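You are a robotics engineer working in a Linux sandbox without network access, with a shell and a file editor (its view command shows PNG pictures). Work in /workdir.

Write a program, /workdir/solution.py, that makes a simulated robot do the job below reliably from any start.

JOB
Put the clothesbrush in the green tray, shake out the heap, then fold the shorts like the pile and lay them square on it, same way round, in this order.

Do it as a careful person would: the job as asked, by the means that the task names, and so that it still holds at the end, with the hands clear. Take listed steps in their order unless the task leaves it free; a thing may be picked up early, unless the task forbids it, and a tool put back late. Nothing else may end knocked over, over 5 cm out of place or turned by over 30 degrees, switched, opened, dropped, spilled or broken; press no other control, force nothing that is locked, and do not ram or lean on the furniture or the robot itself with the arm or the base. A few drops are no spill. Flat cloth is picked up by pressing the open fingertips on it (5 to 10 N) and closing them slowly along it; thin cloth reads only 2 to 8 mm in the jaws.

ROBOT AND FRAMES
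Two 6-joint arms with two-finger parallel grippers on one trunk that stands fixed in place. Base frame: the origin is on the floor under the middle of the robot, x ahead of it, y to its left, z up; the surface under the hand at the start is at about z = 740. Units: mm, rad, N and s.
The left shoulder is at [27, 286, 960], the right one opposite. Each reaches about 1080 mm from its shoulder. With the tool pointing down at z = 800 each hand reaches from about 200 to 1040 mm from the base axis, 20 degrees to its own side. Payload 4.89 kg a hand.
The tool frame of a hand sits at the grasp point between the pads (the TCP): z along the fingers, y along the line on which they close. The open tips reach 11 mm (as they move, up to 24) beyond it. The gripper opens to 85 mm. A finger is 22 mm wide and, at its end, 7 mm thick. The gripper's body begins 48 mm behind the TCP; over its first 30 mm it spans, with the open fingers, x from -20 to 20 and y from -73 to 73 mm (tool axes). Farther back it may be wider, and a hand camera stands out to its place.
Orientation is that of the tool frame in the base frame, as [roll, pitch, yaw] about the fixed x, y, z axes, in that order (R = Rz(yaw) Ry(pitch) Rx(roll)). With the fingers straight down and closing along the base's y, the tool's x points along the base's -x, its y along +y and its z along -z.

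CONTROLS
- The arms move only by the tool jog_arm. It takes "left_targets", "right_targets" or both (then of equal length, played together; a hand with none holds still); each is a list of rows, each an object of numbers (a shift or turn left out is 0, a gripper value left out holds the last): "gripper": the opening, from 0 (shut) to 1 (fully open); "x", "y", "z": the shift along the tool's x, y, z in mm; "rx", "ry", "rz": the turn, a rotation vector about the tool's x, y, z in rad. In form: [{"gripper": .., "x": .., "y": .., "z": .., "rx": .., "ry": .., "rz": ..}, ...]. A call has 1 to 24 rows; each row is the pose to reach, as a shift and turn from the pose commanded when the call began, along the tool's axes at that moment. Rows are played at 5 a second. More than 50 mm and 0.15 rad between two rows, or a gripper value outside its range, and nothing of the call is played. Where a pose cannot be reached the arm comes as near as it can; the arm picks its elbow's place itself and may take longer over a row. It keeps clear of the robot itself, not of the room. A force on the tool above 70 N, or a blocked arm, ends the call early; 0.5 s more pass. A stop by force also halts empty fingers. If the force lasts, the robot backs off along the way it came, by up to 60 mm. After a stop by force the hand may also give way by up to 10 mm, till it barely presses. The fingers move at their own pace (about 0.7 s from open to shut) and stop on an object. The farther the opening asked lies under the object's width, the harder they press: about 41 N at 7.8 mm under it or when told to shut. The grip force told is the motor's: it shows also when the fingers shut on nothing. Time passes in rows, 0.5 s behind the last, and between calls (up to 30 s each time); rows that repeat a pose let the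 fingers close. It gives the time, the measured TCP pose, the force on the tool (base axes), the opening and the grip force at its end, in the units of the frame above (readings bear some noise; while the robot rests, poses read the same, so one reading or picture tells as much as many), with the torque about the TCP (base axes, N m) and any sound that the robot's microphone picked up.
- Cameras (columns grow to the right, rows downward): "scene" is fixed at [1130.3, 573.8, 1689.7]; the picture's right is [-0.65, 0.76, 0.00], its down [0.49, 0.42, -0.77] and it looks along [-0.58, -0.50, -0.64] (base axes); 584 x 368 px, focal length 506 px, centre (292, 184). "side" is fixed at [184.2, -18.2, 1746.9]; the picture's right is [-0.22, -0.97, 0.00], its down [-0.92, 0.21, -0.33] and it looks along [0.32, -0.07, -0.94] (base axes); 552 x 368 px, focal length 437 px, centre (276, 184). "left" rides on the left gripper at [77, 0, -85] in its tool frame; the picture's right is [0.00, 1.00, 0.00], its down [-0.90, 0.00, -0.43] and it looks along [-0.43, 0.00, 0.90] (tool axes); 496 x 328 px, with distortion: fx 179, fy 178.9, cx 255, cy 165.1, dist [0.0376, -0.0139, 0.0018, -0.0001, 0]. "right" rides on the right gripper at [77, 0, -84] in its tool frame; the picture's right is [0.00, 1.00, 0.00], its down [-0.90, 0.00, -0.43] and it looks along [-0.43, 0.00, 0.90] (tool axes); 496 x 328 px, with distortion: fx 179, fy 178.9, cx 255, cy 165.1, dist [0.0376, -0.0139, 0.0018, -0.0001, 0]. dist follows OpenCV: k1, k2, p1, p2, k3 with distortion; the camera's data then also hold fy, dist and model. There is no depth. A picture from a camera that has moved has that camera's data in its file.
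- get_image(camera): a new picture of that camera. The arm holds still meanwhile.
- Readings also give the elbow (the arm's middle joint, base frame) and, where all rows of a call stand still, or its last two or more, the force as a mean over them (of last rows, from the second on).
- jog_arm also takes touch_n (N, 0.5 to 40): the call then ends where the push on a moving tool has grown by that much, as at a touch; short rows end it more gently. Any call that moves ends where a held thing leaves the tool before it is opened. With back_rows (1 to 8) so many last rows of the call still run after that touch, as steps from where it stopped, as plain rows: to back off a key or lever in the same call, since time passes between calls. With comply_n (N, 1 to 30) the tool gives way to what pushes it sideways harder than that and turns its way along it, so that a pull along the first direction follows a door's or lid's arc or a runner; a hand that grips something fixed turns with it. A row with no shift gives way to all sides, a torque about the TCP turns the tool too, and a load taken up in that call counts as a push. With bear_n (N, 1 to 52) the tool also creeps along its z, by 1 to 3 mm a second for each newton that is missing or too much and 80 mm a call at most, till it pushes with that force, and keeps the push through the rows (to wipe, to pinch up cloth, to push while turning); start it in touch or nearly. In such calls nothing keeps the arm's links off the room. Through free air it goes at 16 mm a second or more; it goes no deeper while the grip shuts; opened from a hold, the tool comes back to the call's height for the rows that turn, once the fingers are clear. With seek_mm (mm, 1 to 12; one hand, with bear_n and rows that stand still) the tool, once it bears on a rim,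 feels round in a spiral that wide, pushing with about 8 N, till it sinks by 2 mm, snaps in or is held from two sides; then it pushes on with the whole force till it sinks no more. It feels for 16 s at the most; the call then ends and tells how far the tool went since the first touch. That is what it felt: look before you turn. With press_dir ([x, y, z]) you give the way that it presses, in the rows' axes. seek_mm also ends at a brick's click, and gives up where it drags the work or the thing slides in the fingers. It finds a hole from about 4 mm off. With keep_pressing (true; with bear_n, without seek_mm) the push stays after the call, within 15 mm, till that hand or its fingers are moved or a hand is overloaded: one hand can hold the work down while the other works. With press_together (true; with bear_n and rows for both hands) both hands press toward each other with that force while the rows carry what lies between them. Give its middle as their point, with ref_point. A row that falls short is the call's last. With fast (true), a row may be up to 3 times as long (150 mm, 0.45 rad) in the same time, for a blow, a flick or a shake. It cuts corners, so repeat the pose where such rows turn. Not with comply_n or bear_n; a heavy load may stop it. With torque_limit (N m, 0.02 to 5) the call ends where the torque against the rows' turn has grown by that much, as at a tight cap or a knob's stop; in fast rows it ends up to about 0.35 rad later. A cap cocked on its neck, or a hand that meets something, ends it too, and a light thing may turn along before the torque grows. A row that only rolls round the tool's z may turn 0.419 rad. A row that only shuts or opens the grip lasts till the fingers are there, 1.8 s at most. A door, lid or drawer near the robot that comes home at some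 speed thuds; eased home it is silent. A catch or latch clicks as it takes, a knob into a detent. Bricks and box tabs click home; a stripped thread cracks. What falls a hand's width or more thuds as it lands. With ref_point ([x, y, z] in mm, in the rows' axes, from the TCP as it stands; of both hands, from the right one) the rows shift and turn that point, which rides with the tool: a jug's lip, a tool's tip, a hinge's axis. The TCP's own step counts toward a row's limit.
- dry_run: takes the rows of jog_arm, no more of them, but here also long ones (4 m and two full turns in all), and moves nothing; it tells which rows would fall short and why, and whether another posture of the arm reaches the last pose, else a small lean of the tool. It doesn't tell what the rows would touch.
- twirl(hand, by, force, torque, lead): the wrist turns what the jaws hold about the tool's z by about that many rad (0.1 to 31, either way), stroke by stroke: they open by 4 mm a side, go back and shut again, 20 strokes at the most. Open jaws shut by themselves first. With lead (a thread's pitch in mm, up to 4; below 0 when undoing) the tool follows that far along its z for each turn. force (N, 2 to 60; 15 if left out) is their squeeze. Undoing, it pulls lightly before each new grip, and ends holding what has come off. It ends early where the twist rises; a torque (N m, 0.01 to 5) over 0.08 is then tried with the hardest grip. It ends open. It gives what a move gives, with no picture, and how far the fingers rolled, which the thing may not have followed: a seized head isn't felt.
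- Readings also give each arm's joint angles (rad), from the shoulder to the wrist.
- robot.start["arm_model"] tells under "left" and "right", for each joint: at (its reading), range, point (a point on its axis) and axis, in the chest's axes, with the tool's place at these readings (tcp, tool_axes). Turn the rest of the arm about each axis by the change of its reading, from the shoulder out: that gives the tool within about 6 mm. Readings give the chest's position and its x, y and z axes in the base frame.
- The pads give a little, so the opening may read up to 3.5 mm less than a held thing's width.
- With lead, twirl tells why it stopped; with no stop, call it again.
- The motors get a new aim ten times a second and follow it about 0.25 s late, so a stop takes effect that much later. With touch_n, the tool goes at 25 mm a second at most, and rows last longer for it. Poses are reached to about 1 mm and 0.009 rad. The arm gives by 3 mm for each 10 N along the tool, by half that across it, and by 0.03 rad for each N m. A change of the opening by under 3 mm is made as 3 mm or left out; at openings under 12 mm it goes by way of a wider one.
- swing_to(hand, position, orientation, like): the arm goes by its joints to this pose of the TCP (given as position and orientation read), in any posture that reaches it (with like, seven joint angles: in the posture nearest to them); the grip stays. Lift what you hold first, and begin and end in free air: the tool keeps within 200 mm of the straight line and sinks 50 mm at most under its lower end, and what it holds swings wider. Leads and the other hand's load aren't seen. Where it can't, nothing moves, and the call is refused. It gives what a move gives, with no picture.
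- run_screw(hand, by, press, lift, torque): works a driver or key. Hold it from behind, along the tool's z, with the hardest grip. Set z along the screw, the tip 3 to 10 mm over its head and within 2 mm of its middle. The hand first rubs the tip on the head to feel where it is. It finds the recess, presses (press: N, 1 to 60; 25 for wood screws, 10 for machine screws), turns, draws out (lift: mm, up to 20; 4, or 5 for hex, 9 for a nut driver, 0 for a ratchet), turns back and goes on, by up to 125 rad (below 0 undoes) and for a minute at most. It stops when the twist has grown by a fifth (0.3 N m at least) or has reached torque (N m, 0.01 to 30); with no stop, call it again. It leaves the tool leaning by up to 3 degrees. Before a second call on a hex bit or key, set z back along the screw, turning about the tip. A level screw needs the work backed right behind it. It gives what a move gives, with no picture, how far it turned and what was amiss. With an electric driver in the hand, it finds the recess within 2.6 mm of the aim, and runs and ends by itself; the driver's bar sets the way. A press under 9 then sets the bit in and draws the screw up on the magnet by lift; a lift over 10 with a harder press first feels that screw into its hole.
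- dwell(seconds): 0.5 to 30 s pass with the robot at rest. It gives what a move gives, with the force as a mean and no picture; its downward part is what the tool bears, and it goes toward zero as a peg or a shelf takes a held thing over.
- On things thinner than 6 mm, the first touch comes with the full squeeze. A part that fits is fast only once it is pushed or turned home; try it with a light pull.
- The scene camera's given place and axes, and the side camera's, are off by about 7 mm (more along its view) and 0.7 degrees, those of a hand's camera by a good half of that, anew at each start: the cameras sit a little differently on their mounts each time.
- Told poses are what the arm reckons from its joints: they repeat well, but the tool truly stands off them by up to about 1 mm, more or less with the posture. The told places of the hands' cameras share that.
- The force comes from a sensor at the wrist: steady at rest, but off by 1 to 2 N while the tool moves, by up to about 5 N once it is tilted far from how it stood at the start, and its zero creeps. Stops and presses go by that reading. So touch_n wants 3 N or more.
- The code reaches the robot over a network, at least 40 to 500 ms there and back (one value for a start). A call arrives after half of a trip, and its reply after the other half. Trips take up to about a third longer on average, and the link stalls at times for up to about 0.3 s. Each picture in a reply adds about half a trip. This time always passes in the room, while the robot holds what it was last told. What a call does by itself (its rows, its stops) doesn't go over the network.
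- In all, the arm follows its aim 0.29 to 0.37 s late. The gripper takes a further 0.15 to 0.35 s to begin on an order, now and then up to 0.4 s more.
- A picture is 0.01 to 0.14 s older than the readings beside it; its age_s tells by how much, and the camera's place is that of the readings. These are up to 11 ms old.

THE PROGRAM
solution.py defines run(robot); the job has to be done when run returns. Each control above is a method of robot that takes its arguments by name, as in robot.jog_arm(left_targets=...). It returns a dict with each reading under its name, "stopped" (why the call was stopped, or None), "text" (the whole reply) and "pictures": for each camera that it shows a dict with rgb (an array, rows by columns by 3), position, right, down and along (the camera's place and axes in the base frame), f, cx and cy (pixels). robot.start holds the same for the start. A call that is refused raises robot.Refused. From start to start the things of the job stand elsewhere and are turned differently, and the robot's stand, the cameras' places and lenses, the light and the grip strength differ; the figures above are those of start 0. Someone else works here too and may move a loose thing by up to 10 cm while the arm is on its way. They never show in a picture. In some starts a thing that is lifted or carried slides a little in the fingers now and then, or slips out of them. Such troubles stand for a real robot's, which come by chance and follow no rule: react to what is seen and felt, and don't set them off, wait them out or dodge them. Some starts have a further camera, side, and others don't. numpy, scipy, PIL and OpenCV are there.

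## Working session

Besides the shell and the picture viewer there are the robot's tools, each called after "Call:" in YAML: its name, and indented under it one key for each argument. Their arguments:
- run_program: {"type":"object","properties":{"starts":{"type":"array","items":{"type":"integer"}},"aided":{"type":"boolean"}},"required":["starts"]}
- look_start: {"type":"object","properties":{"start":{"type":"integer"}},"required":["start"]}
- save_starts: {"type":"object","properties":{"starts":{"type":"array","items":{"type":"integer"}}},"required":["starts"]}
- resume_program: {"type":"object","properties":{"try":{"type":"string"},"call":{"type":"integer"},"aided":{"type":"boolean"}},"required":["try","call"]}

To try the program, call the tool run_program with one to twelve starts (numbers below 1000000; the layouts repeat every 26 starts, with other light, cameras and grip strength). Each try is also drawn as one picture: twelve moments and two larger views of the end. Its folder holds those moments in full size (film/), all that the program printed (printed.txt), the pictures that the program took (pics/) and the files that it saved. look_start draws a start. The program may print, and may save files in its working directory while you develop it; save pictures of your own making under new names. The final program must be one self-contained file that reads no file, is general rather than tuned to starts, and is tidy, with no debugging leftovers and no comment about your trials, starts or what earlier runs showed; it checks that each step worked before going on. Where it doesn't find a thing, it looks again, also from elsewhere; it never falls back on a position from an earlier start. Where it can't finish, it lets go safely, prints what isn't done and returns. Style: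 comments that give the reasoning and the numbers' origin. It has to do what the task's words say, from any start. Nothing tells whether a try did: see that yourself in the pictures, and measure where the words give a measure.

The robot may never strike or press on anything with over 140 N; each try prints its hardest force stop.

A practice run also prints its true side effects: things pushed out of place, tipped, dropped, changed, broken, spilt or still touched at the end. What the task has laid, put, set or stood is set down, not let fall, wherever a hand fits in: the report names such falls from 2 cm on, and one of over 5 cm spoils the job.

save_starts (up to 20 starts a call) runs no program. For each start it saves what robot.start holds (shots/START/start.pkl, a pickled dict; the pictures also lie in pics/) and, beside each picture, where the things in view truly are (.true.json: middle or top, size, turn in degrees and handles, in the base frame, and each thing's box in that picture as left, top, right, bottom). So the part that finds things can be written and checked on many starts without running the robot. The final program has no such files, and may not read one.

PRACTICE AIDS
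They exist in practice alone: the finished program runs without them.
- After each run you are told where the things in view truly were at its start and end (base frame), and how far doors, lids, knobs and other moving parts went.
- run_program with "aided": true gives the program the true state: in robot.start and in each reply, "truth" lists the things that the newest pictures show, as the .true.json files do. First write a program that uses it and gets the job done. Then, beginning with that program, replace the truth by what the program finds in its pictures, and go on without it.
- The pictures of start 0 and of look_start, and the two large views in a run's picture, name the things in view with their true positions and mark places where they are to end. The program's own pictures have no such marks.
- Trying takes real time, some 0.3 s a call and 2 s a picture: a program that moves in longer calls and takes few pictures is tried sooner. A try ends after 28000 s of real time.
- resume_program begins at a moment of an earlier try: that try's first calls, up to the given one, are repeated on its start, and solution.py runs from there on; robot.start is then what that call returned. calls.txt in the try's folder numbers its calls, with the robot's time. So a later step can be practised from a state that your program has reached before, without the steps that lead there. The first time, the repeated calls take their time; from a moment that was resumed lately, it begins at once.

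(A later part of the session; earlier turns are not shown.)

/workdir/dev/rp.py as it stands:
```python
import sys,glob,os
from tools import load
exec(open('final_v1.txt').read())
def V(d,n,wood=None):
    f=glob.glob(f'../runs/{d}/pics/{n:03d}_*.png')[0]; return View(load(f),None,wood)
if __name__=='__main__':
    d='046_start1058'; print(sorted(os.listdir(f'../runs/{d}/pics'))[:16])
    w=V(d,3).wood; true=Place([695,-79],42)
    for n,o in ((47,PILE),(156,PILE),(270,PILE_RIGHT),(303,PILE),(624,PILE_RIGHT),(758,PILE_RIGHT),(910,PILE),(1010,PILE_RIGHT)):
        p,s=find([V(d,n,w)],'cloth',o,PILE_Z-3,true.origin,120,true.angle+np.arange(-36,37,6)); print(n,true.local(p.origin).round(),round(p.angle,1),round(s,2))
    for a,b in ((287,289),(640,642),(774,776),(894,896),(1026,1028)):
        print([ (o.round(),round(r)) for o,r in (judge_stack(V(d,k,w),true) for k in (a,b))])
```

```bash
cd /workdir; sed -n 1,400p dev/p3_job.py
```

```text
# --------------------------------------------------------------------- job

# The shorts lying flat, measured in pictures from above: across the waist, across the hems,
# from waist to hem, and from the hem to the crosswise fold that the pile shows.
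WAIST, HEMS, LENGTH, HEM_LAYER = 380.0, 590.0, 475.0, 204.0
BOARD = 175.0  # half the side of the board under the pile, with 5 mm to spare
HIGH = np.array([720.0, 0.0, 1660.0])  # both hands reach it, and 710 mm of shorts clear the pile by 170
SWING = 28  # views this far to each side of a hanging tip give its depth
HIP = 255.0  # at table height a hand meets the robot's own beam if it comes any nearer
BITE = 30.0  # the fold along the middle is gripped this far below the waist's edge
LEAN = 8  # hands that hold a fold lean apart by this much, or their wrists would meet
FOLDINGS = 12  # cloth does not fall the same way twice, so a failed fold is worth starting over
CLOSED = 18.0  # across a narrower gap between the legs, one pinch takes 25 mm of each
EDGE = 18.0  # a 22 mm finger this far inside an edge is on the cloth despite 7 mm of error


def across(closing, freedom=0):
    """The camera's bearings for jaws that close along a bearing, give or take the freedom."""
    changes = sorted(range(-freedom, freedom + 1, 10), key=abs)
    return [closing + change + side for change in changes for side in (90, -90)]


def together(steps):
    """A list of {hand: pose} as {hand: list of poses}."""
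    return {h: [step[h] for step in steps] for h in steps[0]}


def pair(place, u, z, half, lean, trail=0, v=0, cameras=(90, -90)):
    """Both hands on a line across the place, leaning apart, their cameras at those bearings from its u.

    Trail points the fingers back toward the robot, where the cloth lies that they draw along.
    """
    return {h: pose_from(h, place.at(u, v + SIDE[h] * half, z), turn(place.v, trail) @ turn(place.u, -SIDE[h] * lean)
                         @ tool_down(place.angle + camera)) for h, camera in zip(HANDS, cameras)}


def wheel(hand, angle, radius=0.0, hub=HIGH[2]):
    """A level hand on an upright wheel across the robot's front: 0 is its bottom, 180 its top."""
    a = np.radians(angle)
    p = level(HIGH, hub) + radius * np.array([0, SIDE[hand] * np.sin(a), -np.cos(a)])
    ahead = toward(arm_plane(hand, p))
    return np.r_[p, np.interp(angle, [0, 90, 180], [85, 70, 92]) * ahead[:2], -SIDE[hand] * min(angle, 150)]


def watch(hand, swing, z, distance):
    """The hand's camera at height z, looking level at what hangs from the other hand."""
    way = arm_plane(hand, HIGH) + swing
    rot = tool_down(way + 180, 70)
    return pose_from(hand, level(HIGH, z) - distance * toward(way) - rot @ CAMERA, rot)


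def grip_turn(hand, point, sides, aside=None, lean=0):
    """The tool's rotation for a grip with the camera toward one of those bearings, the earlier the better.

    As far as the reach allows the hand leans only about the closing line, so that both
    fingertips land together.
    """
    def cost(side, tilt):
        rot = tool_down(side, tilt)
        j = posture(hand, point + 40 * UP, rot)
        short = max(0, j["stretch"] - STRETCH) + max(0, TUCK - j["out"]) + max(0, j["twist"] - 160)
        tight = 0 if aside is None else max(0, 45 - room_between(body(hand, point + 40 * UP, rot, 60), aside))
        return abs(tilt - lean) + 0.7 * abs(wrap(side - sides[0], 180)) + 0.1 * j["twist"] + 5 * short + 2 * tight

    return tool_down(*min(((side, tilt) for side in sides for tilt in range(-40, 41, 5)), key=lambda c: cost(*c)))


def far_turn(point, outward, lean=0):
    """The right hand's rotation at the far end of a fold: its camera outward, if the wrist turns that far."""
    rot = grip_turn("right", point, [outward], lean=lean)
    return rot if 0 < pose_from("right", point, rot)[5] < 165 else rot @ turn(UP, 180)


class Job:
    def __init__(self, robot):
        self.robot, self.arms = robot, Arms(robot)
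        self.wood = {}
        self.pile = self.tray = self.table = self.left_edge = None
        self.stacked = False  # whether the shorts lie on the pile
        self.misses = 0  # pinches in a row that did not pick them up

    # ---- looking

    def look(self, hand):
        picture = self.robot.get_image(camera=hand)["pictures"][hand]
        view = View(picture, self.arms.body(other(hand)), self.wood.get(hand))
        self.wood[hand] = view.wood
        return view

    def lookout(self, hand, target, height):
        """A pose whose camera has the target in the clear part of its picture, from steeply above."""
        for tilt in range(0, 65, 3):
            rot = tool_down(self.table.angle + 180, tilt)
            p = target + height * (0.15 * rot[:, 0] - rot[:, 2]) - rot @ CAMERA
            if posture(hand, p, rot)["stretch"] <= STRETCH:
                break
        return pose_from(hand, p, rot)

    def look_at(self, hand, target, height):
        self.arms.travel(BRISK, **{other(hand): parked(other(hand)), hand: self.lookout(hand, target, height)})
        return self.look(hand)

    def on_table(self, points, margin=0.0):
        u, v = np.moveaxis(self.table.local(points), -1, 0)
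        return (u > margin) & (u < 780 - margin) & (v < self.left_edge - margin) & (v > self.left_edge - 1150)

    def off_pile(self, points):
        return self.on_table(points, -150) & ~inside(PILE, self.pile.local(points), 22)

    def off_board(self, point):
        """How far the point lies outside the board."""
        return np.linalg.norm(np.maximum(abs(self.pile.local(point) + 5) - BOARD + [20, 0], 0))

    def strip(self, u, z=0.0):
        """The middle of the free table left of the board."""
        return self.table.at(u, (BOARD + self.left_edge) / 2, z)

    def overlook(self, shift=0):
        """Both cameras over the table, half a metre up."""
        self.arms.travel(BRISK, left=pose_from("left", np.array([560 + shift, 240, 1300.0]), tool_down(180, -6)),
                         right=pose_from("right", np.array([670 - shift, -240, 1260.0]), tool_down(180, 2)))

    def survey(self, shift):
        """Find the pile and the table's edges."""
        self.overlook(shift)
        views = [self.look(h) for h in HANDS]
        self.pile, score = find(views, "cloth", PILE, PILE_Z - 3, np.array([600.0, 0, 0]), 450, range(-72, 73, 6))
        if score < 0.5:
            raise Trouble("the pile is not in view")
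        self.table, self.left_edge = find_table(views, self.pile)
        log('pile', self.pile.origin, self.pile.angle, score, 'table', self.table.origin, self.table.angle, self.left_edge) #DEV
        return views

    def find_pile_again(self, view, outline, doubt):
        """Someone may have moved it, by more than the doubt. The table's frame keeps its origin in front of it."""
        angles = self.pile.angle + np.arange(-36, 37, 6)
        pile, score = find([view], "cloth", outline, PILE_Z - 3, self.pile.origin, 120, angles)
        log('pile again', pile.origin, pile.angle, score); truth(self, 'folded blue shorts') #DEV
        if score > 0.45 and np.linalg.norm(pile.at(*outline.T) - self.pile.at(*outline.T), axis=1).max() > doubt:
            shift = self.table.local(pile.origin)[1]
            self.pile, self.table = pile, Place(self.table.at(0, shift), self.table.angle)
            self.left_edge -= shift

    # ---- handling cloth

    def pinch(self, grips, width, slack=0, shut=0, shifts=None):
        """Press the open fingertips on the cloth and close them along it. grips: {hand: (point, rotation)}.

        The tips touch with the TCP 18 to 23 mm up. Slack is for cloth of unknown height.
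        """
        ways = {h: [pose_from(h, p + (z + slack) * UP, rot) for z in (110, 33)] for h, (p, rot) in grips.items()}
        self.arms.travel(BRISK, STEADY, width=width, **ways)
        for hand in grips:
            self.close_along(hand, width, shut, still=7 + slack // 4, shift=shifts[hand] if shifts else 0 * UP)

    def stroke(self, hand, first, last, force, still=4, shift=0 * UP):
        """Change the opening while the fingertips bear on the cloth; the still rows let them creep down first."""
        axes = self.arms.rotation(hand).T
        values = np.linspace(np.r_[0, 0, 0, first / JAW_WIDTH], np.r_[axes @ shift, last / JAW_WIDTH], 6).tolist()
        rows = [dict(zip(("x", "y", "z", "gripper"), row)) for row in values[:1] * still + values[1:]]
        self.arms.call(**{hand + "_targets": rows}, bear_n=force, press_dir=(-axes[:, 2]).tolist())

    def close_along(self, hand, width, shut=0, **how):
        """10 N drags the lower layers along too."""
        try:
            self.stroke(hand, width, shut, 10, **how)
        except Slipped:  # a fold that collapses between the closing jaws is told as a loss
            self.arms.grip([hand], shut)
        say(self, 'pinched ' + hand) #DEV

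    def unpinch(self, hand):
        """Open the fingers while they press on the cloth, which spreads the pinched pleat again."""
        with suppress(Slipped):
            self.stroke(hand, 0, JAW_WIDTH, 5, still=1)

    def pinch_beside(self, hand, point, rot, width):
        """A pinch near the other hand, which first takes its tips off the table and leans just far enough aside."""
        holder = other(hand)
        here = self.arms.pose(holder)
        over, goal = (pose_from(hand, point + z * UP, rot) for z in (135, 25))
        way = [within_reach(hand, q) for q in (*np.linspace(self.arms.pose(hand), over, 7)[3:], goal)]
        bodies = np.vstack([body(hand, q[:3], rotation_of(hand, q), JAW_WIDTH) for q in way])
        options = [here + np.r_[0, 0, 6 + lean / 5, lean * toward(a)[:2], 0]
                   for lean in range(0, 51, 10) for a in range(0, 360 if lean else 1, 30)]

        def cost(q):
            if not reachable({holder: q}):
                return np.inf
            q = within_reach(holder, q)
            room = room_between(body(holder, q[:3], rotation_of(holder, q), 5), bodies)
            return np.linalg.norm(q[3:5] - here[3:5]) + 2 * max(0, 40 - room)

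        best = min(options, key=cost) #DEV
        log('make room', best - options[0], cost(best), cost(options[0])) #DEV
        self.arms.move(SLOW, **{holder: min(options, key=cost)})
        self.pinch({hand: (point, rot)}, width)

    def must_hold(self, hands, what, least=0.8):
        """Empty jaws read 0; a layer of this cloth adds about 1.2 mm."""
        for hand in hands:
            if self.arms.gap(hand) < least:
                raise Trouble(f"the {hand} hand does not hold {what}")

    def tighten(self):
        """Lift the fingertips off the table and draw them apart to a pull of 2 N; half their distance."""
        line = unit(level(self.arms.position("left") - self.arms.position("right")))
        for step in range(6):
            rise = 12 * UP * (step == 0)
            self.arms.move(SLOW, **{h: self.arms.shifted(h, 2.5 * SIDE[h] * line + rise) for h in HANDS})
            pull = min(-SIDE[h] * line @ self.arms.now[h + "_contact_force"] for h in HANDS)
            log('  pull', pull, self.arms.span()) #DEV
            if pull > (2 if step else 4):  # at first the sensors' offsets alone can show 2 N
                break
        say(self, 'tight %d' % step) #DEV
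        return self.arms.span() / 2

    def let_go(self, hands, width):
        """Open, and draw the fingers out of the cloth: back along themselves and up."""
        with suppress(Slipped):
            self.arms.grip(hands, width)
        ways = {h: unit(UP - self.arms.rotation(h)[:, 2]) for h in hands}
        with suppress(Slipped):
            try:
                self.arms.move(STEADY, **{h: self.arms.shifted(h, 110 * ways[h]) for h in hands})
            except Crowded:
                home = {h: unit(level(BASE[h] - self.arms.position(h))) for h in hands}
                self.arms.move(STEADY, **{h: self.arms.shifted(h, 60 * (ways[h] + home[h])) for h in hands})

    def shake(self, hands, stroke):
        self.arms.move(FLICK, **{h: [self.arms.shifted(h, k * stroke) for k in (1, 1, 0, 0, 1, 1, 0)] for h in hands})

    def caught(self, hand):
        """Whether cloth hangs from the knuckles of an open hand, whose palm must look past the table."""
        view = self.look(hand)
        c = view.picture
        top, bottom = np.int32(c["cy"] + c["f"] * np.array([0.5, 0.66]))  # the strip just above the palm
        left, right = np.int32(c["cx"] + c["f"] * np.array([-0.45, 0.45]))
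        return (view.maps["hanging"][top:bottom, left:right] > 0.45).mean() > 0.2

    def pull_free(self, hand):
        """The other hand takes the shorts; the caught one points at it and draws back along its fingers."""
        self.hang_from(hand)
        self.turn_wheel(other(hand), self.take_lowest(other(hand)), [20, 55, 90], 1450)
        self.arms.move(BRISK, **pair(Place(HIGH, 0), -60, 1520, 250, 65, v=100))
        self.arms.move(STEADY, touch=15, **pair(Place(HIGH, 0), -60, 1520, 420, 65, v=100))

    def holder(self):
        """The hand that the shorts hang from, if any. The other one lets go."""
        holder = max([h for h in HANDS if 0.8 < self.arms.gap(h) < 20], key=self.arms.gap, default=None)
        self.let_go([h for h in HANDS if h != holder], JAW_WIDTH)
        if holder is None:
            self.overlook()
            for hand in HANDS:
                if self.caught(hand):
                    self.pull_free(hand)
                    return other(hand)
        return holder

    def hang_from(self, hand):
        """Straight up first, so that the cloth sweeps nothing off the table; the other hand watches."""
        here = self.arms.position(hand)
        ahead = toward(arm_plane(hand, here))[:2]
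        above = np.r_[here[:2], 1300, 40 * ahead, -80 * SIDE[hand]] if here[2] < 1300 else self.arms.pose(hand)
        self.arms.move(BRISK, **{hand: [above, wheel(hand, 180)],
                                 other(hand): [parked(other(hand)), watch(other(hand), 0, 1170, 330)]})
        self.must_hold([hand], "the shorts")
        self.stacked = False

    def put_down(self):
        """Free the hands without dropping anything: what hangs is laid beyond the board's left corner."""
        hand = self.holder()
        if hand is None:
            return
        self.hang_from(hand)
        spot = self.table.at(400, BOARD + 60)
        ahead = toward(arm_plane(hand, spot))[:2]
        way = [np.r_[spot[:2], TABLE_Z + z, lean * ahead, 0]
               for z, lean in ((720, 70), (560, 60), (400, 50), (110, 30))]
        way = [pose for pose in way[:-1] if reachable({hand: pose})][:1] + way[-1:]
        self.arms.move(BRISK, STEADY, **{hand: way, other(hand): parked(other(hand))})
        self.let_go([hand], JAW_WIDTH)

    # ---- the brush

    def find_thing(self, views, kind, near, radius):
        outline, z = {"brush": (BRUSH, BRUSH_TOP_Z - 2), "tray": (TRAY, TRAY_RIM_Z)}[kind]
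        place, score = find(views, kind, outline, z, near, radius, range(-90, 90, 12), lambda p: self.on_table(p, 10))
        log(kind, place.origin, place.angle, score); truth(self, {'brush': 'clothesbrush', 'tray': 'green tray'}[kind]) #DEV
        if score < 0.25:
            raise Trouble(f"the {kind} is not in view")
        return place

    def look_at_tray(self):
        view = self.look_at("right", level(self.tray.origin, TRAY_RIM_Z), 300)
        self.tray = self.find_thing([view], "tray", self.tray.origin, 150)
        return view

    def take_brush(self, brush):
        """Look again from just above, since it may have been moved; grip its wooden back across the middle."""
        for _ in range(3):
            rot = grip_turn("right", level(brush.origin, BRUSH_GRIP_Z), across(brush.angle + 90))
            self.arms.move(BRISK, right=pose_from("right", level(brush.origin, BRUSH_GRIP_Z + 90), rot))
            last, brush = brush, self.find_thing([self.look("right")], "brush", brush.origin, 130)
            if np.linalg.norm(brush.origin - last.origin) < 12 and abs(wrap(brush.angle - last.angle, 180)) < 6:
                break
        # Fingertips that would sweep over the tray stay above its rim, or they would take it along.
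        sweep = brush.at(*np.mgrid[-11:12:11, -50:51:10])
        z = TRAY_RIM_Z + 24 if inside(TRAY, self.tray.local(sweep), 8).any() else BRUSH_GRIP_Z
        self.arms.move(STEADY, right=pose_from("right", level(brush.origin, BRUSH_GRIP_Z + 55), rot))
        self.arms.move(SLOW, touch=12, right=pose_from("right", level(brush.origin, z), rot))
        self.arms.grip(["right"], 25)
        say(self, 'brush') #DEV
        if not 30 < self.arms.gap("right") < 48:
            raise Trouble("the brush is not in the jaws")

    def carry_brush(self):
        """Carry it 45 mm up, round the pile: should it slip, it lands upright on the bare table."""
        tilt = np.degrees(np.arcsin(self.arms.rotation("right")[2, 0]))
        z = self.arms.position("right")[2] + 45

        def over(point):
            poses = [pose_from("right", level(point, z), tool_down(self.tray.angle + a, -tilt)) for a in (0, 180)]
            return min(poses, key=lambda pose: abs(pose[5]))

        here, there = self.table.local(self.arms.position("right")), self.table.local(self.tray.origin)
        corner = self.table.at(min(max(here[0], there[0]), 400), there[1])
        self.arms.move(STEADY, right=[self.arms.shifted("right", 45 * UP), over(corner), over(self.tray.origin)])
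        view = self.look("right")
        if contrast([view], "tray", TRAY, TRAY_RIM_Z, self.tray, 5) < 0.18:  # 0.3 to 0.5 where it is
            self.arms.move(STEADY, right=self.lookout("right", level(self.tray.origin, TRAY_RIM_Z), 260))
            self.tray = self.find_thing([self.look("right")], "tray", self.tray.origin, 150)
            self.arms.move(STEADY, right=over(self.tray.origin))
            view = self.look("right")
        # It may have slid in the fingers: its middle, not the hand, belongs over the tray's.
        for _ in range(3):
            grip = Place(self.arms.position("right"), bearing(self.arms.rotation("right")[:, 0]))
            miss = self.tray.origin - grip.at(held_middle(view, grip, z), 0)
            log('  miss', miss) #DEV
            if np.linalg.norm(miss) < 8:
                break
            self.arms.move(SLOW, right=self.arms.shifted("right", miss))
            view = self.look("right")

    def set_brush_down(self):
        if 30 < self.arms.gap("right") < 48:
            down = (BRUSH_GRIP_Z - 6 - self.arms.position("right")[2]) * UP
            self.arms.move(SLOW, touch=5, right=self.arms.shifted("right", down))
        say(self, 'put') #DEV
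        self.let_go(["right"], 58)

    def check_brush(self, _=0):
        brush = self.find_thing([self.look_at_tray()], "brush", self.tray.origin, 150)
        if not inside(TRAY, self.tray.local(brush.at(*BRUSH.T)), 3).all():
            raise Trouble("the brush does not lie in the tray")

    def tidy_brush(self, attempt):
        views = self.survey(60 * (attempt % 3))
        brush, self.tray = (self.find_thing(views, kind, self.table.at(350, 0), 700) for kind in ("brush", "tray"))
        self.look_at_tray()
        try:
            self.take_brush(brush)
            self.carry_brush()
        finally:
            self.set_brush_down()
        self.check_brush()

    # ---- shaking out

    def heap_tip(self, attempt):
        """A point in the most pointed tip of the heap, the way into the cloth, and the heap's middle."""
        for target in (self.strip(260 + 40 * (attempt % 3), TABLE_Z), self.table.at(330, 0, TABLE_Z)):
            view = self.look_at("left", target, 540)
            with suppress(Trouble):
                patch = cloth_patch([view], target, 480, TABLE_Z + 12, self.off_pile)
                tips = [outermost(patch, toward(a)) for a in range(0, 360, 10)]
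                tips = [(tip, way) for tip, way in tips if self.on_table(tip + 45 * way, 40)]
                if tips:
                    tip, way = min(tips, key=lambda t: (np.linalg.norm(patch - t[0], axis=1) < 80).sum()
                                   + 30 * max(0, 45 - self.off_board(t[0] + 45 * t[1])))
                    log('heap tip', tip, way); truth(self) #DEV
                    return level(tip + 45 * way, TABLE_Z), way, patch.mean(0)
        raise Trouble("the shorts are not in view")

    def pick_up_heap(self, attempt):
        """A narrow pinch takes the top layer alone, so that whatever lies folded falls open."""
        if self.stacked:
            point, way, middle = self.pile.at(-85, -35, PILE_Z), self.pile.u, self.pile.origin
            self.look_at("left", point, 300)
        else:
            point, way, middle = self.heap_tip(attempt)
        rot = grip_turn("left", point, across(bearing(way), 90), self.arms.body("right"))
        self.pinch({"left": (point, rot)}, 40 + 14 * self.misses, slack=40)
        self.misses = min(self.misses + 1, 3)
        self.arms.move(STEADY, left=self.arms.shifted("left", 150 * UP + 0.15 * level(middle - point)))
        self.must_hold(["left"], "the heap")
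        self.stacked = False
        # Up over the heap's middle, so that it sweeps nothing; then it hangs aside and the whole pile shows.
        ahead = toward(arm_plane("left", self.strip(300)))[:2]
        self.arms.move(BRISK, left=[np.r_[level(middle, 1300), 40 * ahead, -80],
```

```bash
cd /workdir; sed -n 400,790p dev/p3_job.py
```

```text
        self.arms.move(BRISK, left=[np.r_[level(middle, 1300), 40 * ahead, -80],
                                    np.r_[self.strip(300, 1560), 80 * ahead, -130]])
        self.misses = 0
        self.arms.move(BRISK, right=self.lookout("right", level(self.pile.origin, PILE_Z), 420))
        self.find_pile_again(self.look("right"), PILE, 0)
        self.arms.move(BRISK, left=[self.arms.pose("left"), wheel("left", 180)], right=watch("right", 0, 1170, 330))
        return "left"

    def hanging_tip(self, hand):
        """Where the lowest tip of the shorts comes to rest under the other hand."""
        plumb = Place(HIGH, arm_plane(hand, HIGH))
        heights = np.arange(880.0, 1500, 3)
        tip = lowest_tip([self.look(hand)], plumb, [0.0], heights)
        self.arms.move(BRISK, **{hand: watch(hand, -SWING, tip[2], 310)})
        slant = Place(HIGH, plumb.angle - SWING)
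        for _ in range(6):
            view = self.look(hand)
            last, tip = tip, lowest_tip([view], slant, [0.0], heights)
            if np.linalg.norm(tip - last) < 7:
                break
        views = [view]
        for swing in (SWING, 0):
            self.arms.move(BRISK, **{hand: watch(hand, swing, tip[2], 310)})
            views.append(self.look(hand))
        return lowest_tip(views, plumb, np.arange(-180.0, 181, 4), heights[abs(heights - tip[2] - 40) < 100])

    def take_lowest(self, hand):
        """Grip the lowest tip of what hangs from the other hand; how far below that it is."""
        deeper = 0
        for _ in range(4):
            tip = self.hanging_tip(hand)
            log('  tip', self.arms.now['t'], tip, low(self)) #DEV
            way = arm_plane(hand, tip)
            # Cloth that gets between the knuckles jams there: stay shallow, the palm lower than the pads.
            point = tip + (14 + deeper / 3) * UP + (deeper - 6) * toward(way)
            # The forearm's end hangs 165 mm under the wrist; it has to pass 20 mm over the pile.
            steepest = 90 + np.degrees(np.arcsin(np.clip((point[2] - PILE_Z - 185) / HAND_LENGTH, -1, 1)))
            approach = [pose_from(hand, point - back * toward(way), tool_down(way + 180, min(tilt, steepest)))
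                        for back, tilt in ((120, 88), (0, 97))]
            self.arms.move(BRISK, STEADY, **{hand: approach})
            self.arms.grip([hand], 0)
            say(self, 'took ' + hand) #DEV
            if 1.4 < self.arms.gap(hand) < 9:  # at least two layers, and not a wad
                return self.arms.span()
            deeper += 10 * (self.arms.gap(hand) < 9)
            self.arms.grip([hand], JAW_WIDTH)
            retreat = [self.arms.shifted(hand, -100 * toward(way)), watch(hand, 0, tip[2], 330)]
            self.arms.move(STEADY, BRISK, **{hand: retreat})
        raise Trouble("the hanging tip was missed")

    def turn_wheel(self, taker, span, angles, last_hub):
        """The lower hand rises and the upper one sinks, a sixth nearer than the cloth is long."""
        hubs = np.interp(angles, [0, angles[-1]], [HIGH[2] - span / 2, last_hub])
        self.arms.move(BRISK, **together([{h: wheel(h, a if h == taker else 180 - a, 0.42 * span, hub) for h in HANDS}
                                          for a, hub in zip(angles, hubs)]))

    def take_hem_corners(self, taker):
        """However shorts hang, an outer hem corner is lowest; hung by that one, the other is, 660 mm down."""
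        self.shake([other(taker)], -110 * UP)
        for count in range(5):
            span = self.take_lowest(taker)
            log('span', span) #DEV
            if span > 648 and count > 0:
                self.turn_wheel(taker, span, [20, 55, 90], 1420)
                return
            self.turn_wheel(taker, span, [20, 55, 90, 115], 1240)
            holder, taker = taker, other(taker)
            self.arms.grip([taker], JAW_WIDTH)
            back = self.arms.shifted(taker, -90 * self.arms.rotation(taker)[:, 2])
            self.arms.move(BRISK, **{holder: [self.arms.pose(holder), wheel(holder, 180, hub=1330)],
                                     taker: [back, watch(taker, 0, 1050, 380)]})
            self.arms.move(STEADY, **{holder: wheel(holder, 180)})
            self.must_hold([holder], "the hem's corner")
            if count > 0:
                self.shake([holder], -110 * UP)
        raise Trouble("the hem's corners were not found")

    def lay_by_hems(self):
        """Shake the shorts and lay them toward the robot, so that the waist lies flat beyond the board."""
        half = HEMS / 2 - 10
        beyond = self.table.local(self.pile.origin)[0] + BOARD + 105
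        # As far left as the right hand will reach its waist corner, and never right of the pile.
        v = min(np.arange(235.0, 129, -15),
                key=lambda v: max(radial("right", self.table.at(beyond, v - WAIST / 2)), 930))
        lane = Place(self.table.at(0, v), self.table.angle)
        far = next(u for u in np.arange(beyond + 80, 0, -10)
                   if u < 300 or reachable(pair(lane, u + 25, TABLE_Z + 500, half, 30)))
        self.arms.move(BRISK, **pair(lane, far - 240, TABLE_Z + 740, 190, 40))
        self.shake(HANDS, -110 * UP)  # hanging slack, a twisted leg can unwind
        self.arms.move(BRISK, **pair(lane, far - 240, TABLE_Z + 620, half - 5, 30))
        self.shake(HANDS, 120 * lane.u + 40 * UP)
        self.arms.rest(2.5)
        self.must_hold(HANDS, "the hem's corner")
        # They hang 430 mm and swing once in 1.1 s. Flung out from rest, the waist is beyond the hands
        # when it lands 0.4 s after they turn back, so it cannot fold under. Then it is drawn flat.
        way = [(far, 500), (far - 90, 370), (beyond - 200, 200), (max(beyond - 410, 40), 60)]
        steps = [pair(lane, u, TABLE_Z + z, half, 30) for u, z in way]
        steps[-1]["right"][2] += PILE_Z - TABLE_Z  # its leg lies on the pile
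        spy(self, 'hem hold %.0f %.0f' % (far, beyond), self.table) #DEV
        self.arms.move(BRISK, BRISK, STEADY, **together(steps))
        self.let_go(HANDS, JAW_WIDTH)
        if any([self.caught(h) for h in HANDS]):
            raise Trouble("the hem is caught on a hand")
        return Place(lane.at(beyond, 0), lane.angle)

    def find_waist(self, near, bow):
        """The waist's corners, a place in the middle of its edge, and the view that shows them."""
        view = self.look_at("left", near.at(-235, 0, TABLE_Z), 560)
        patch = cloth_patch([view], near.at(-170, 0), 450, TABLE_Z + 4, self.off_pile)
        along = near.u
        for _ in range(2):
            aside = np.cross(UP, along)
            corners = {h: outermost(patch, unit(along + 0.8 * SIDE[h] * aside))[0] for h in HANDS}
            along = np.cross(unit(corners["left"] - corners["right"]), UP)
        waist = Place((corners["left"] + corners["right"]) / 2, bearing(along))
        width = np.linalg.norm(corners["left"] - corners["right"])
        u, v = waist.local(patch).T
        edge = np.array([u[abs(v - at) < 12].max(initial=-99) for at in (-120, -60, 0, 60, 120)])
        log('waist', self.table.local(corners['left']), self.table.local(corners['right']), 'width', width, 'edge', edge); truth(self, place=self.table) #DEV
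        # Where the waistband is turned under, the edge is too wide or, once drawn by its corners, hollow.
        if not WAIST - 80 < width < WAIST + 12 or abs(edge).max() > bow:
            raise Trouble("the waist does not lie open")
        return corners, Place(waist.at(edge[2], 0), waist.angle), view

    def behind_edge(self, place, half):
        """How far behind the table's near edge both hands may sink to its height."""
        return next(back for back in range(80, 0, -5) if back == 25
                    or min(place.at(-back, s * half)[0] for s in (1, -1)) >= HIP)

    def spread(self, corners, waist):
        """Shake the shorts by the waist and draw them over the table's edge, which wipes the legs flat.

        At each corner the inner finger stays where it lands, 27 mm in, and the outer one sweeps the
        side seam against it. That pleat runs down the leg, so it leaves the waistband straight.
        """
        points = {h: level(corners[h] - 15 * waist.u - SIDE[h] * 2 * waist.v, TABLE_Z) for h in HANDS}
        log('off board', self.off_board(points['right'])) #DEV
        sides = waist.angle + np.r_[180, 170, 190, 160, 200]
        self.pinch({h: (points[h], grip_turn(h, points[h], sides)) for h in HANDS}, 50,
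                   shifts={h: -SIDE[h] * 25 * waist.v for h in HANDS})
        self.must_hold(HANDS, "the waist's corner", 2)
        # The gap between the legs is to lie beside the board, the waist's middle in the right hand's reach.
        between = self.table.at(50, BOARD + 65)
        end = min(self.table.at(480, np.arange(BOARD + 65, -50, -10)), key=lambda p: max(radial("right", p), 1005))
        lane = Place(end, bearing(end - between))
        near = -np.linalg.norm(end - between) - 50
        edge = Place(lane.at(near, 0), self.table.angle)
        half = min(self.arms.span() / 2 - 8, 150)
        self.arms.move(STEADY, BRISK, **together([{h: self.arms.shifted(h, 100 * UP - 40 * waist.u) for h in HANDS},
                                                 pair(edge, 200, TABLE_Z + 590, half, 25, v=-60, cameras=(180, 180))]))
        self.arms.move(SLOW, touch=4, **pair(edge, 200, TABLE_Z + 590, 174, 25, v=-60, cameras=(180, 180)))
        half = self.arms.span() / 2 - 4
        say(self, 'stretched %.0f' % half) #DEV
        self.shake(HANDS, 120 * edge.u + 40 * UP)
        self.arms.rest(1)
        self.must_hold(HANDS, "the waist's corner")
        spy(self, 'waist hold', self.table) #DEV
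        way = [(edge, -80, 570, 25, 20), (edge, -80, 350, 25, 28), (edge, -self.behind_edge(edge, half), 130, 25, 35),
               (lane, near + 20, 100, 25, 30), (lane, -110, 90, 15, 0), (lane, -15, 40, 5, 0)]
        self.arms.move(BRISK, BRISK, BRISK, STEADY, **together(
            [pair(place, u, TABLE_Z + z, half, lean, trail, cameras=(180, 180)) for place, u, z, lean, trail in way]))
        say(self, 'dragged') #DEV
        self.let_go(HANDS, 50)
        return lane

    # ---- folding

    def leg_gap(self, view, place):
        """The middle and width of the bare table between the legs, within 60 mm of the place and along its v."""
        v = np.arange(-110.0, 111, 2)
        points = place.at(np.arange(-12.0, 13, 6)[:, None], v[None], TABLE_Z + 4)
        labels, count = ndimage.label(np.median(shows([view], "cloth", points)[0], axis=0) < 0.5)
        runs = [v[labels == k] for k in range(1, count + 1)]
        log('  gap', [(float(r.mean()), float(np.ptp(r) + 2)) for r in runs]) #DEV
        run = max((r for r in runs if abs(r).min() < 60), key=len, default=None)
        return (place.at(0, 0, TABLE_Z), 0) if run is None else (place.at(0, run.mean(), TABLE_Z), np.ptp(run) + 2)

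    def join_legs(self, view, waist):
        """Draw the legs' inner edges together, as near the hems as the jaws span the gap; where they meet."""
        for length in np.arange(LENGTH - 45, LENGTH - 100, -10):
            between, width = self.leg_gap(view, Place(waist.at(-length, 0), waist.angle))
            # Where a leg ends short of the fingers, the table beyond its hem widens the gap.
            _, beyond = self.leg_gap(view, Place(waist.at(-length - 22, 0), waist.angle))
            if 6 < width < JAW_WIDTH - 20 and beyond < width + 20 and self.on_table(between, 15):
                break
        else:
            raise Trouble("the legs do not lie side by side")
        rot = grip_turn("left", between, [bearing(between - waist.origin)])
        for _ in range(3):
            log('between', length, self.table.local(between), width, 'off board', self.off_board(between)) #DEV
            if not CLOSED <= width <= JAW_WIDTH - 12:
                break
            self.pinch({"left": (between, rot)}, JAW_WIDTH, shut=JAW_WIDTH - width)
            with suppress(Slipped):
                self.arms.grip(["left"], self.arms.gap("left") + 4)
            with suppress(Slipped):
                self.arms.move(STEADY, left=self.arms.shifted("left", 22 * UP))
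            self.arms.move(STEADY, grip={"left": JAW_WIDTH}, left=pose_from("left", between + 130 * UP, rot))
            between, width = self.leg_gap(self.look("left"), Place(between, waist.angle))
        if width >= CLOSED:
            raise Trouble("the legs do not come together")
        return between, rot

    def take_centre_line(self, lane, picky):
        """The left hand pinches the inner edges of both legs together, the right one the waist's middle."""
        _, waist, view = self.find_waist(lane, 19)
        log('shade', 100 * waist_shade(view, waist)) #DEV
        if picky and waist_shade(view, waist) > 0.16:
            raise Trouble("the back of the waist is rolled up")
        between, rot = self.join_legs(view, waist)
        self.pinch({"left": (between, rot)}, 68)
        self.must_hold(["left"], "both legs", 3.3)
        middle = waist.at(-BITE, 0, TABLE_Z)
        self.pinch_beside("right", middle, far_turn(middle, bearing(middle - between)), JAW_WIDTH)
        for _ in range(2):
            if self.arms.gap("right") < 4.3:  # the upper panel alone reads 3.2 to 3.7
                self.unpinch("right")
                self.close_along("right", JAW_WIDTH)
        if self.arms.gap("right") < 4.3:
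            self.unpinch("right")
            raise Trouble("the back of the waist was not gripped")

    def cameras(self):
        """Which way the cameras point along the held line: 90 is toward its left end."""
        line = self.arms.position("left") - self.arms.position("right")
        return [90 * np.sign(self.arms.rotation(h)[:, 0] @ line) for h in HANDS]

    def swing_round(self, half, middle, z, angle):
        """Lift a line that is held right hand far, left hand near, and turn it to lie across the robot's front."""
        right, left = self.arms.position("right"), self.arms.position("left")
        here, first = (right + left) / 2, angle + wrap(bearing(left - right) - 90 - angle)
        last = pair(Place(middle, angle), 0, z, half, LEAN, cameras=self.cameras())
        steps = [{h: self.arms.shifted(h, 110 * UP) for h in HANDS}]
        for k in (0.25, 0.5, 0.75, 1):
            place = Place(here + (middle - here) * k, first + (angle - first) * k)
            height = np.interp(k, [0, 0.5], [here[2] + 110, z])
            steps.append({h: np.r_[place.at(0, SIDE[h] * half, height), (1 - k) * steps[0][h][3:] + k * last[h][3:]]
                          for h in HANDS})
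        self.arms.move(STEADY, **steps[0])
        say(self, 'lifted') #DEV
        self.arms.move(STEADY, **together(steps[1:]))
        self.arms.rest(1)
        self.must_hold(HANDS, "the fold")

    def fold_lengthwise(self):
        """Lifted by the centre line the halves fall together; they are laid down over the table's edge.

        Gives the place where the crosswise fold is to meet the centre line, u toward the hems.
        """
        half = self.tighten()
        v = min(np.arange(BOARD + 90, BOARD + 50, -5), key=lambda v: max(radial("right", self.table.at(310, v)), 945))
        lane = Place(self.table.at(0, v - (LENGTH - HEM_LAYER - 18) + BITE + half), self.table.angle)
        self.swing_round(half, lane.at(170, 0), TABLE_Z + 400, lane.angle)
        spy(self, 'ridge hold', self.table) #DEV
        back = min(70, self.behind_edge(lane, half))
        way = [(-70, 380, 15), (-back, 140, 35), (30, 115, 35), (220, 95, 40), (315, 58, 40)]
        steps = [pair(lane, u, TABLE_Z + z, half, LEAN, trail, cameras=self.cameras()) for u, z, trail in way]
        steps[-1]["left"][2] -= 20  # the hems lie on the table,
        steps[-1]["right"][2] += 14  # the waist on the pile
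        self.arms.move(BRISK, BRISK, STEADY, **together(steps))
        say(self, 'laid half') #DEV
        self.must_hold(HANDS, "the fold")
        self.let_go(HANDS, 36)
        return Place(self.table.at(330, v), lane.angle + 90)

    def find_crease(self, near):
        """Check the half-folded shorts; both ends of the line, square to the legs, where they are to be folded."""
        view = self.look_at("left", near.at(20, 160, TABLE_Z), 450)
        patch = cloth_patch([view], near.at(60, 150), 350, TABLE_Z + 6, self.off_pile)
        u, v = near.local(patch).T
        stations = np.arange(50.0, 251, 20)
        hems = np.array([u[abs(v - at) < 4].max(initial=-99) for at in stations])
        slope, offset = np.polyfit(stations, hems, 1)
        # Joining the legs has turned them inward; a degree more than the hems' slant gives 8 mm of that back.
        crease = Place(near.at(offset - HEM_LAYER, 0), near.angle - np.clip(np.degrees(slope) + 1, 2, 6))
        u, v = crease.local(patch).T
        sides = np.array([(v[abs(u - at) < 10].min(initial=999), v[abs(u - at) < 10].max(initial=-999))
                          for at in (0, 60, 120, 175)])
        log('half', hems, 'slope', np.degrees(slope), 'crease', offset - HEM_LAYER, 'sides', sides); truth(self, place=crease) #DEV
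        # One leg has a straight hem that slants by 4 degrees, and is 260 to 300 mm wide up to the crease.
        one_hem = abs(hems - slope * stations - offset).max() <= 12 and abs(np.degrees(slope) - 4) <= 6
        one_leg = abs(np.ptp(sides, axis=1) - 280).max() <= 24 and np.ptp(sides[:, 0]) <= 48 and np.ptp(sides) >= 283
        if not (one_hem and one_leg and abs(offset - HEM_LAYER) <= 50):
            raise Trouble("the halves do not lie on each other")
        self.find_pile_again(self.look_at("right", self.pile.at(0, -80, PILE_Z), 400), PILE_RIGHT, 20)
        return crease.at(0, sides[0, 0] + EDGE, TABLE_Z + 3), crease.at(0, sides[0, 1] - EDGE - 12, TABLE_Z + 3)

    def stack(self, far, near):
        """Lifted by the crease the shorts fold themselves; drawn over the pile, the longer waist end lies on top."""
        line = bearing(near - far)
        self.pinch({"right": (far, far_turn(far, line + 180, 10))}, 80)
        self.pinch_beside("left", near, grip_turn("left", near, [line], self.arms.body("right"), 10), 80)
        self.must_hold(HANDS, "both halves", 3)
        half = self.tighten()
        v = -18  # the hems flare 36 mm farther beyond the left hand than the fold does beyond the right
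        self.swing_round(half, self.pile.at(-60, v), PILE_Z + 340, self.pile.angle)
        spy(self, 'crease hold', self.pile) #DEV
        # The ends land 60 mm short and are drawn on; the crease ends 14 mm beyond the fingers.
        way = [(-200, 320, 0), (-200, 200, 20), (-120, 150, 28), (0, 90, 40), (100, 40, 40),
               (PILE_BOX[1, 0] - 14, 28, 40)]
        self.stacked = True
        self.arms.move(STEADY, **together(
            [pair(self.pile, u, PILE_Z + z, half, LEAN, trail, v, self.cameras()) for u, z, trail in way]))
        say(self, 'laid on pile') #DEV
        self.must_hold(HANDS, "the fold")
        self.let_go(HANDS, 36)

    def check_stack(self):
        """Each side is judged from straight above it, where the height of the cloth does not matter."""
        (right, rough_right), (left, rough_left) = (
            judge_stack(self.look_at("right", self.pile.at(0, v, PILE_Z), 400), self.pile) for v in PILE_BOX[:, 1])
        over = [(right[0] + left[0]) / 2, right[1], (right[2] + left[2]) / 2, left[3]]
        log('STACK over', np.array(over), 'rough', rough_right, rough_left, right, left); truth(self, place=self.pile); self.robot.get_image(camera='scene') #DEV
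        if max(over) > 11:  # 15 mm are allowed, and the pictures are good to 4
            raise Trouble("the shorts do not lie square on the pile")
        if min(rough_right, rough_left) > 32:  # flat cloth reads about 10, the rolled side seam up to 25
            raise Trouble("the shorts do not lie smooth")

    def fold_shorts(self, attempt):
        holder = self.holder() if attempt else None
        if holder:
            self.hang_from(holder)
        taker = other(holder or self.pick_up_heap(attempt))
        try:
            self.take_hem_corners(taker)
        except Slipped:
            raise
        except Trouble:  # it hangs doubled or in a wad, and would go on doing so
            self.put_down()
            raise
        lane = self.lay_by_hems()
        for last in (False, False, True):
            corners, waist, _ = self.find_waist(lane, 40)
            try:
                lane = self.spread(corners, waist)
                self.take_centre_line(lane, picky=not last)  # a shadow can pass for a ridge
                break
            except Trouble as trouble:
                log('TROUBLE inner', trouble) #DEV
                if last or any(self.arms.gap(h) < 20 and self.arms.position(h)[2] > TABLE_Z + 75 for h in HANDS):
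                    raise
                self.let_go(HANDS, JAW_WIDTH)
        self.stack(*self.find_crease(self.fold_lengthwise()))
        self.check_stack()

    def park(self, _=0):
        self.arms.travel(BRISK, **{h: parked(h) for h in HANDS})

    def clear_away(self, _=0):
        self.put_down()
        self.park()


def keep_trying(step, attempts):
    """Run a step until its checks pass. Gives the last trouble, or None."""
    for attempt in range(attempts):
        try:
            step(attempt)
            return None
        except Trouble as trouble:
            why = str(trouble)
            say(step.__self__, 'TROUBLE ' + why) #DEV
    return why


def run(robot):
    job = Job(robot)
    start_dev(job) #DEV
    trouble = keep_trying(job.tidy_brush, 6)
    if trouble:
        keep_trying(job.park, 2)
        print(f"Not done: the brush is not in the tray ({trouble}); the shorts were not begun.")
        return
    trouble = keep_trying(job.fold_shorts, FOLDINGS)
    say(job, 'END %s' % trouble) #DEV
    if trouble:
        keep_trying(job.clear_away, 3)
        print(f"Not done: the shorts do not lie neatly folded on the pile ({trouble}).")
        return
    trouble = keep_trying(job.check_brush, 2) and keep_trying(job.tidy_brush, 6)
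    keep_trying(job.park, 2)
    print(f"Not done: the brush has left the tray ({trouble})." if trouble else "Done.")
```

```bash
cd /workdir/dev; ls; ls ../tries 2>/dev/null | tail -15; ls .. ; cat rj.py; cat fv.py; cat fake.py | head -80; cat fake_eyes.py | head -60
```

```text
base.py
build.sh
cb.py
d_brush.py
d_dev.py
d_dry.py
d_lay.py
d_res.py
d_var.py
e1.py
e2.py
e3.py
e4.py
e5.py
e6.py
e7.py
ed.py
ev.sh
fake.py
fake_eyes.py
fin.py
final.sh
final_v1.txt
fv.py
hs.py
hv.py
key.py
kin.py
lg.sh
lr.sh
ls2.py
lv.py
mv.py
old_p3_026.py
old_p3_029.py
old_p3_G.py
old_p3_W2.py
old_p3_trail.py
ov.py
p0_head.py
p1_arms.py
p2_sight.py
p3_job.py
pick.py
pm.py
pv.py
raw.py
reg.py
res.sh
rj.py
rk.py
rp.py
seq.py
sheet.py
sheet2.py
show.py
stats.py
sv.py
t_caught.py
t_held.py
t_room.py
t_survey.py
t_tip.py
t_waist.py
tools.py
v18.py
vis.py
wv.py
__pycache__
dev
pics
runs
shots
solution.py
start0
v
from rp import *
import re
for d in sorted(glob.glob('../runs/046_start*')):
    if 'Done.' not in open(d+'/printed.txt').read(): continue
    fs=sorted(glob.glob(d+'/pics/*_right.png'),key=lambda f:int(os.path.basename(f).split('_')[0]))
    w=View(load(fs[1])).wood; vs=[View(load(f),None,w) for f in fs[-3:-1]]
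    hit=lambda p:(lambda al:p['position']+al*(781-p['position'][2])/al[2])(p['along']-.3*p['down'])
    c=(hit(vs[0].picture)+hit(vs[1].picture))/2
    pv=[f for f in fs if 1190<load(f)['position'][2]<1210 and load(f)['along'][2]<-.6][-1]
    pile,s=find([View(load(pv),None,w)],'cloth',PILE,PILE_Z-3,c,150,range(-36,37,6))
    print(d[-4:],round(s,2),[(o.astype(int).tolist(),round(r)) for o,r in (judge_stack(v,pile) for v in vs)])
import sys,os,glob
from tools import *
# fv.py RUN [starts] : the last two stack pictures (right hand), cropped
run=sys.argv[1]; ims=[]
for d in sorted(glob.glob(f'../runs/{run}_start*'),key=lambda d:int(d.split('start')[-1])):
    s=d.split('start')[-1]
    if len(sys.argv)>2 and s not in sys.argv[2].split(','): continue
    if 'Done.' not in open(d+'/printed.txt').read(): continue
    fs=[f for f in sorted(glob.glob(d+'/pics/*_right.png'),key=lambda f:int(os.path.basename(f).split('_')[0]))]
    for f in fs[-3:-1]:
        p=load(f); R=215; al=p['along']-.15*p['down']
        ims.append((s,p))
    (s,a),(s,b)=ims[-2:]; ims=ims[:-2]
    hit=lambda p:(lambda al:p['position']+al*(781-p['position'][2])/al[2])(p['along']-.3*p['down'])
    c=(hit(a)+hit(b))/2
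    for p in (a,b)[:int(os.environ.get('N',2))]:
        im=og(p,795,c[0]-R,c[0]+R,c[1]-R,c[1]+R,1.4); im=np.uint8(255*(im/255.)**.8); cv2.putText(im,s,(5,15),0,.55,(0,0,255),2); ims.append(im)
sheet(ims,int(os.environ.get('C',6)),'../v/a.png',h=int(os.environ.get('H',280)))
"""Kinematic stand-in for the robot: draws flat polygons, to catch crashes and reach/clearance faults offline."""
import sys,pickle,json,glob,traceback,os
from stats import truth as true_of
os.makedirs('/tmp/fake',exist_ok=True)
src=open('../solution.py').read()
TR={n:true_of(n) for n in range(26)}
os.chdir('/tmp/fake'); exec(src)
sys.path.insert(0,'/workdir/dev'); from kin import Chain
class Fake:
    class Refused(Exception): pass
    def __init__(s,n):
        s.start=pickle.load(open(f'/workdir/shots/{n}/start.pkl','rb')); s.now=dict(s.start); s.T=TR[n]; s.minroom=1e9; s.rowsn=0; s.low=1e9
        s.ch={h:Chain(s.start,h) for h in HANDS}; s.q={h:np.array(s.start[h+'_joint angles'])[s.ch[h].idx] for h in HANDS}; s.bad=[]
    def jog_arm(s,**k):
        n=dict(s.now); lim=(150,.45) if k.get('fast') else (50,.15); P={}
        for h in HANDS:
            if h+'_targets' not in k: continue
            p=np.array(n[h+'_position']); R=Rotation.from_euler('xyz',n[h+'_orientation']).as_matrix(); last=(np.zeros(3),Rotation.identity()); P[h]=[]
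            assert 1<=len(k[h+'_targets'])<=24
            for r in k[h+'_targets']:
                d=np.array([r.get(c,0) for c in 'xyz']); w=Rotation.from_rotvec([r.get('r'+c,0) for c in 'xyz'])
                if np.linalg.norm(d-last[0])>lim[0] or (last[1].inv()*w).magnitude()>lim[1]: s.bad.append(('ROW',h,np.linalg.norm(d-last[0]).round(),round((last[1].inv()*w).magnitude(),2),(p+R@d).round()))
                last=d,w
                if 'gripper' in r: n[h+'_finger_gap']=max(85*r['gripper'],5)
                s.q[h],e=s.ch[h].ik(p+R@d,R@w.as_matrix(),s.q[h])
                if e>.01: s.bad.append(('IK',h,(p+R@d).round(),np.degrees(s.q[h]).round(),round(e,3),[f.name for f in traceback.extract_stack()[-6:-3]]))
                P[h].append(body(h,p+R@d,R@w.as_matrix(),n[h+'_finger_gap']))
            n[h+'_position']=(p+R@d-(8*UP if 'bear_n' in k else 0)).tolist(); n[h+'_orientation']=Rotation.from_matrix(R@w.as_matrix()).as_euler('xyz').tolist()
            m=len(k[h+'_targets'])
        A=Arms(s); A.now=s.now
        for i in range(m):
            b=[P[h][i] if h in P else A.body(h) for h in HANDS]; r=room_between(*b)
            if r<s.minroom: s.minroom=r; s.where=[x[-1,:3].round() for x in b]
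        n['t']+=.2*m+.8; n['stopped']=None; n['text']=''; s.now=n; return n
    def dwell(s,seconds): return s.now
    def get_image(s,camera): return {'pictures':{camera:None}}
if __name__=='__main__':
  exec(open('/workdir/dev/fake_eyes.py').read())
  for n in map(int,sys.argv[1:]) if len(sys.argv)>1 else range(26):
    r=Fake(n); CUR['r']=r; CUR['n']=n; CUR['k']=0
    variant=lambda r:n
    try: run(r); e=''
    except Exception as x: e=traceback.format_exc().split('\n'); e=[l.strip()[-60:] for l in e if ', in ' in l][2:]+e[-2:]
    print(n,'t=%.0f room=%.0f'%(r.now['t'],r.minroom),r.where,r.bad[:3],e)
CUR={}
X0={0:(300,400),1:(300,500),2:(450,350),3:(300,450),4:(350,350),5:(400,400),6:(400,500),7:(450,550),8:(300,550),9:(450,500),10:(450,350),11:(350,450),12:(300,400),13:(400,400),14:(300,350),15:(400,550),16:(400,350),17:(450,500),19:(300,400),20:(450,400),21:(350,450),22:(350,400),23:(400,400),24:(300,350),25:(300,500)}
HALF = np.array([(0, 0), (275, 0), (475, 30), (475, 300), (275, 272), (200, 265), (100, 225), (45, 195), (0, 195)], float) - (275, 0)
Job.look=lambda s,h:None
def find(views,kind,outline,z,near,*a):
    T=CUR['r'].T; t=T.get({'cloth':'folded blue shorts','tray':'green tray','brush':'clothesbrush'}[kind],{'centre':[860,-300],'yaw':130})
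    if kind=='brush' and a[0]==150: t=dict(T.get('green tray',{'centre':[860,-300],'yaw':130})); t['yaw']-=90
    return Place(t['centre'],t['yaw']-(0 if kind=='brush' else 90)),.8
contrast=lambda *a:1
judge_stack=lambda *a:(np.zeros(4),0)
Job.leg_gap=lambda s,view,p:(p.at(0,0,TABLE_Z),5 if s.arms.position('left')[2]<900 else 40)
Job.must_hold=lambda *a:None
def find_table(views,pile):
    if CUR['n']==18: return Place(pile.at(-180,0),42),520.
    x,y=X0[CUR['n']]; return Place([x,pile.origin[1]],0),y-pile.origin[1]
def cloth_patch(views,near,radius,z,allowed):
    import inspect; f=inspect.stack()[1]; job=f.frame.f_locals['self']; L=f.frame.f_locals
    def poly(place,o):
        g=place.at(*np.mgrid[-700:700:3,-700:700:3],z); return g[inside(np.array(o,float),place.local(g))]
    if f.function=='heap_tip': return poly(Place(job.strip(300),job.table.angle),[(-150,-100),(100,-100),(170,0),(100,100),(-150,100)])
    if f.function=='find_waist': return poly(L['near'],[(0,-187),(0,187),(-45,187),(-300,295),(-300,-295),(-45,-187)])
    return poly(L['near'],HALF)

def lowest_tip(views,place,depths,heights):
    if len(depths)>1: CUR['k']+=1
    rng=np.random.default_rng(CUR['n']*10+CUR['k']); k=CUR['k']-(len(depths)>1)
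    return np.r_[HIGH[:2]+rng.uniform(-70,70,2),HIGH[2]-(rng.uniform(330,700) if k==0 else 710)]
_grip=Arms.grip
def grip(s,hands,w):
    _grip(s,hands,w)
    if w==25: s.now['right_finger_gap']=40
Arms.grip=grip
def log(*a):
    if os.environ.get('V') and isinstance(a[0],str) and a[0].startswith(os.environ['V']): print('  ',a[0],a[1:3] if not a[0].startswith('hem') else '')
    if isinstance(a[0],str) and a[0].startswith('Traceback'): print([l.split(', in ')[1] for l in a[0].split('\n') if ', in ' in l][2:],a[0].split('\n')[-2])
    if isinstance(a[0],str) and a[0].startswith('TROUBLE'):
        import traceback; print('  ',a[:2],[l.split(', in ')[1] for l in traceback.format_exc().split('\n') if ', in ' in l][1:])
Job.caught=lambda *a:False
waist_shade=lambda *a: 0
held_middle=lambda *a: 0

if os.environ.get('G'):
    _gt=grip_turn
    def grip_turn(hand,point,sides,*a,**k):
        import inspect; r=_gt(hand,point,sides,*a,**k); f=inspect.stack()[1].function
        if f in os.environ['G']: print('  ',f,hand,np.round(point),'side',round(wrap(bearing(r[:,0])-sides[0])),'tilt',round(-np.degrees(np.arcsin(r[2,0]))))
        return r
```

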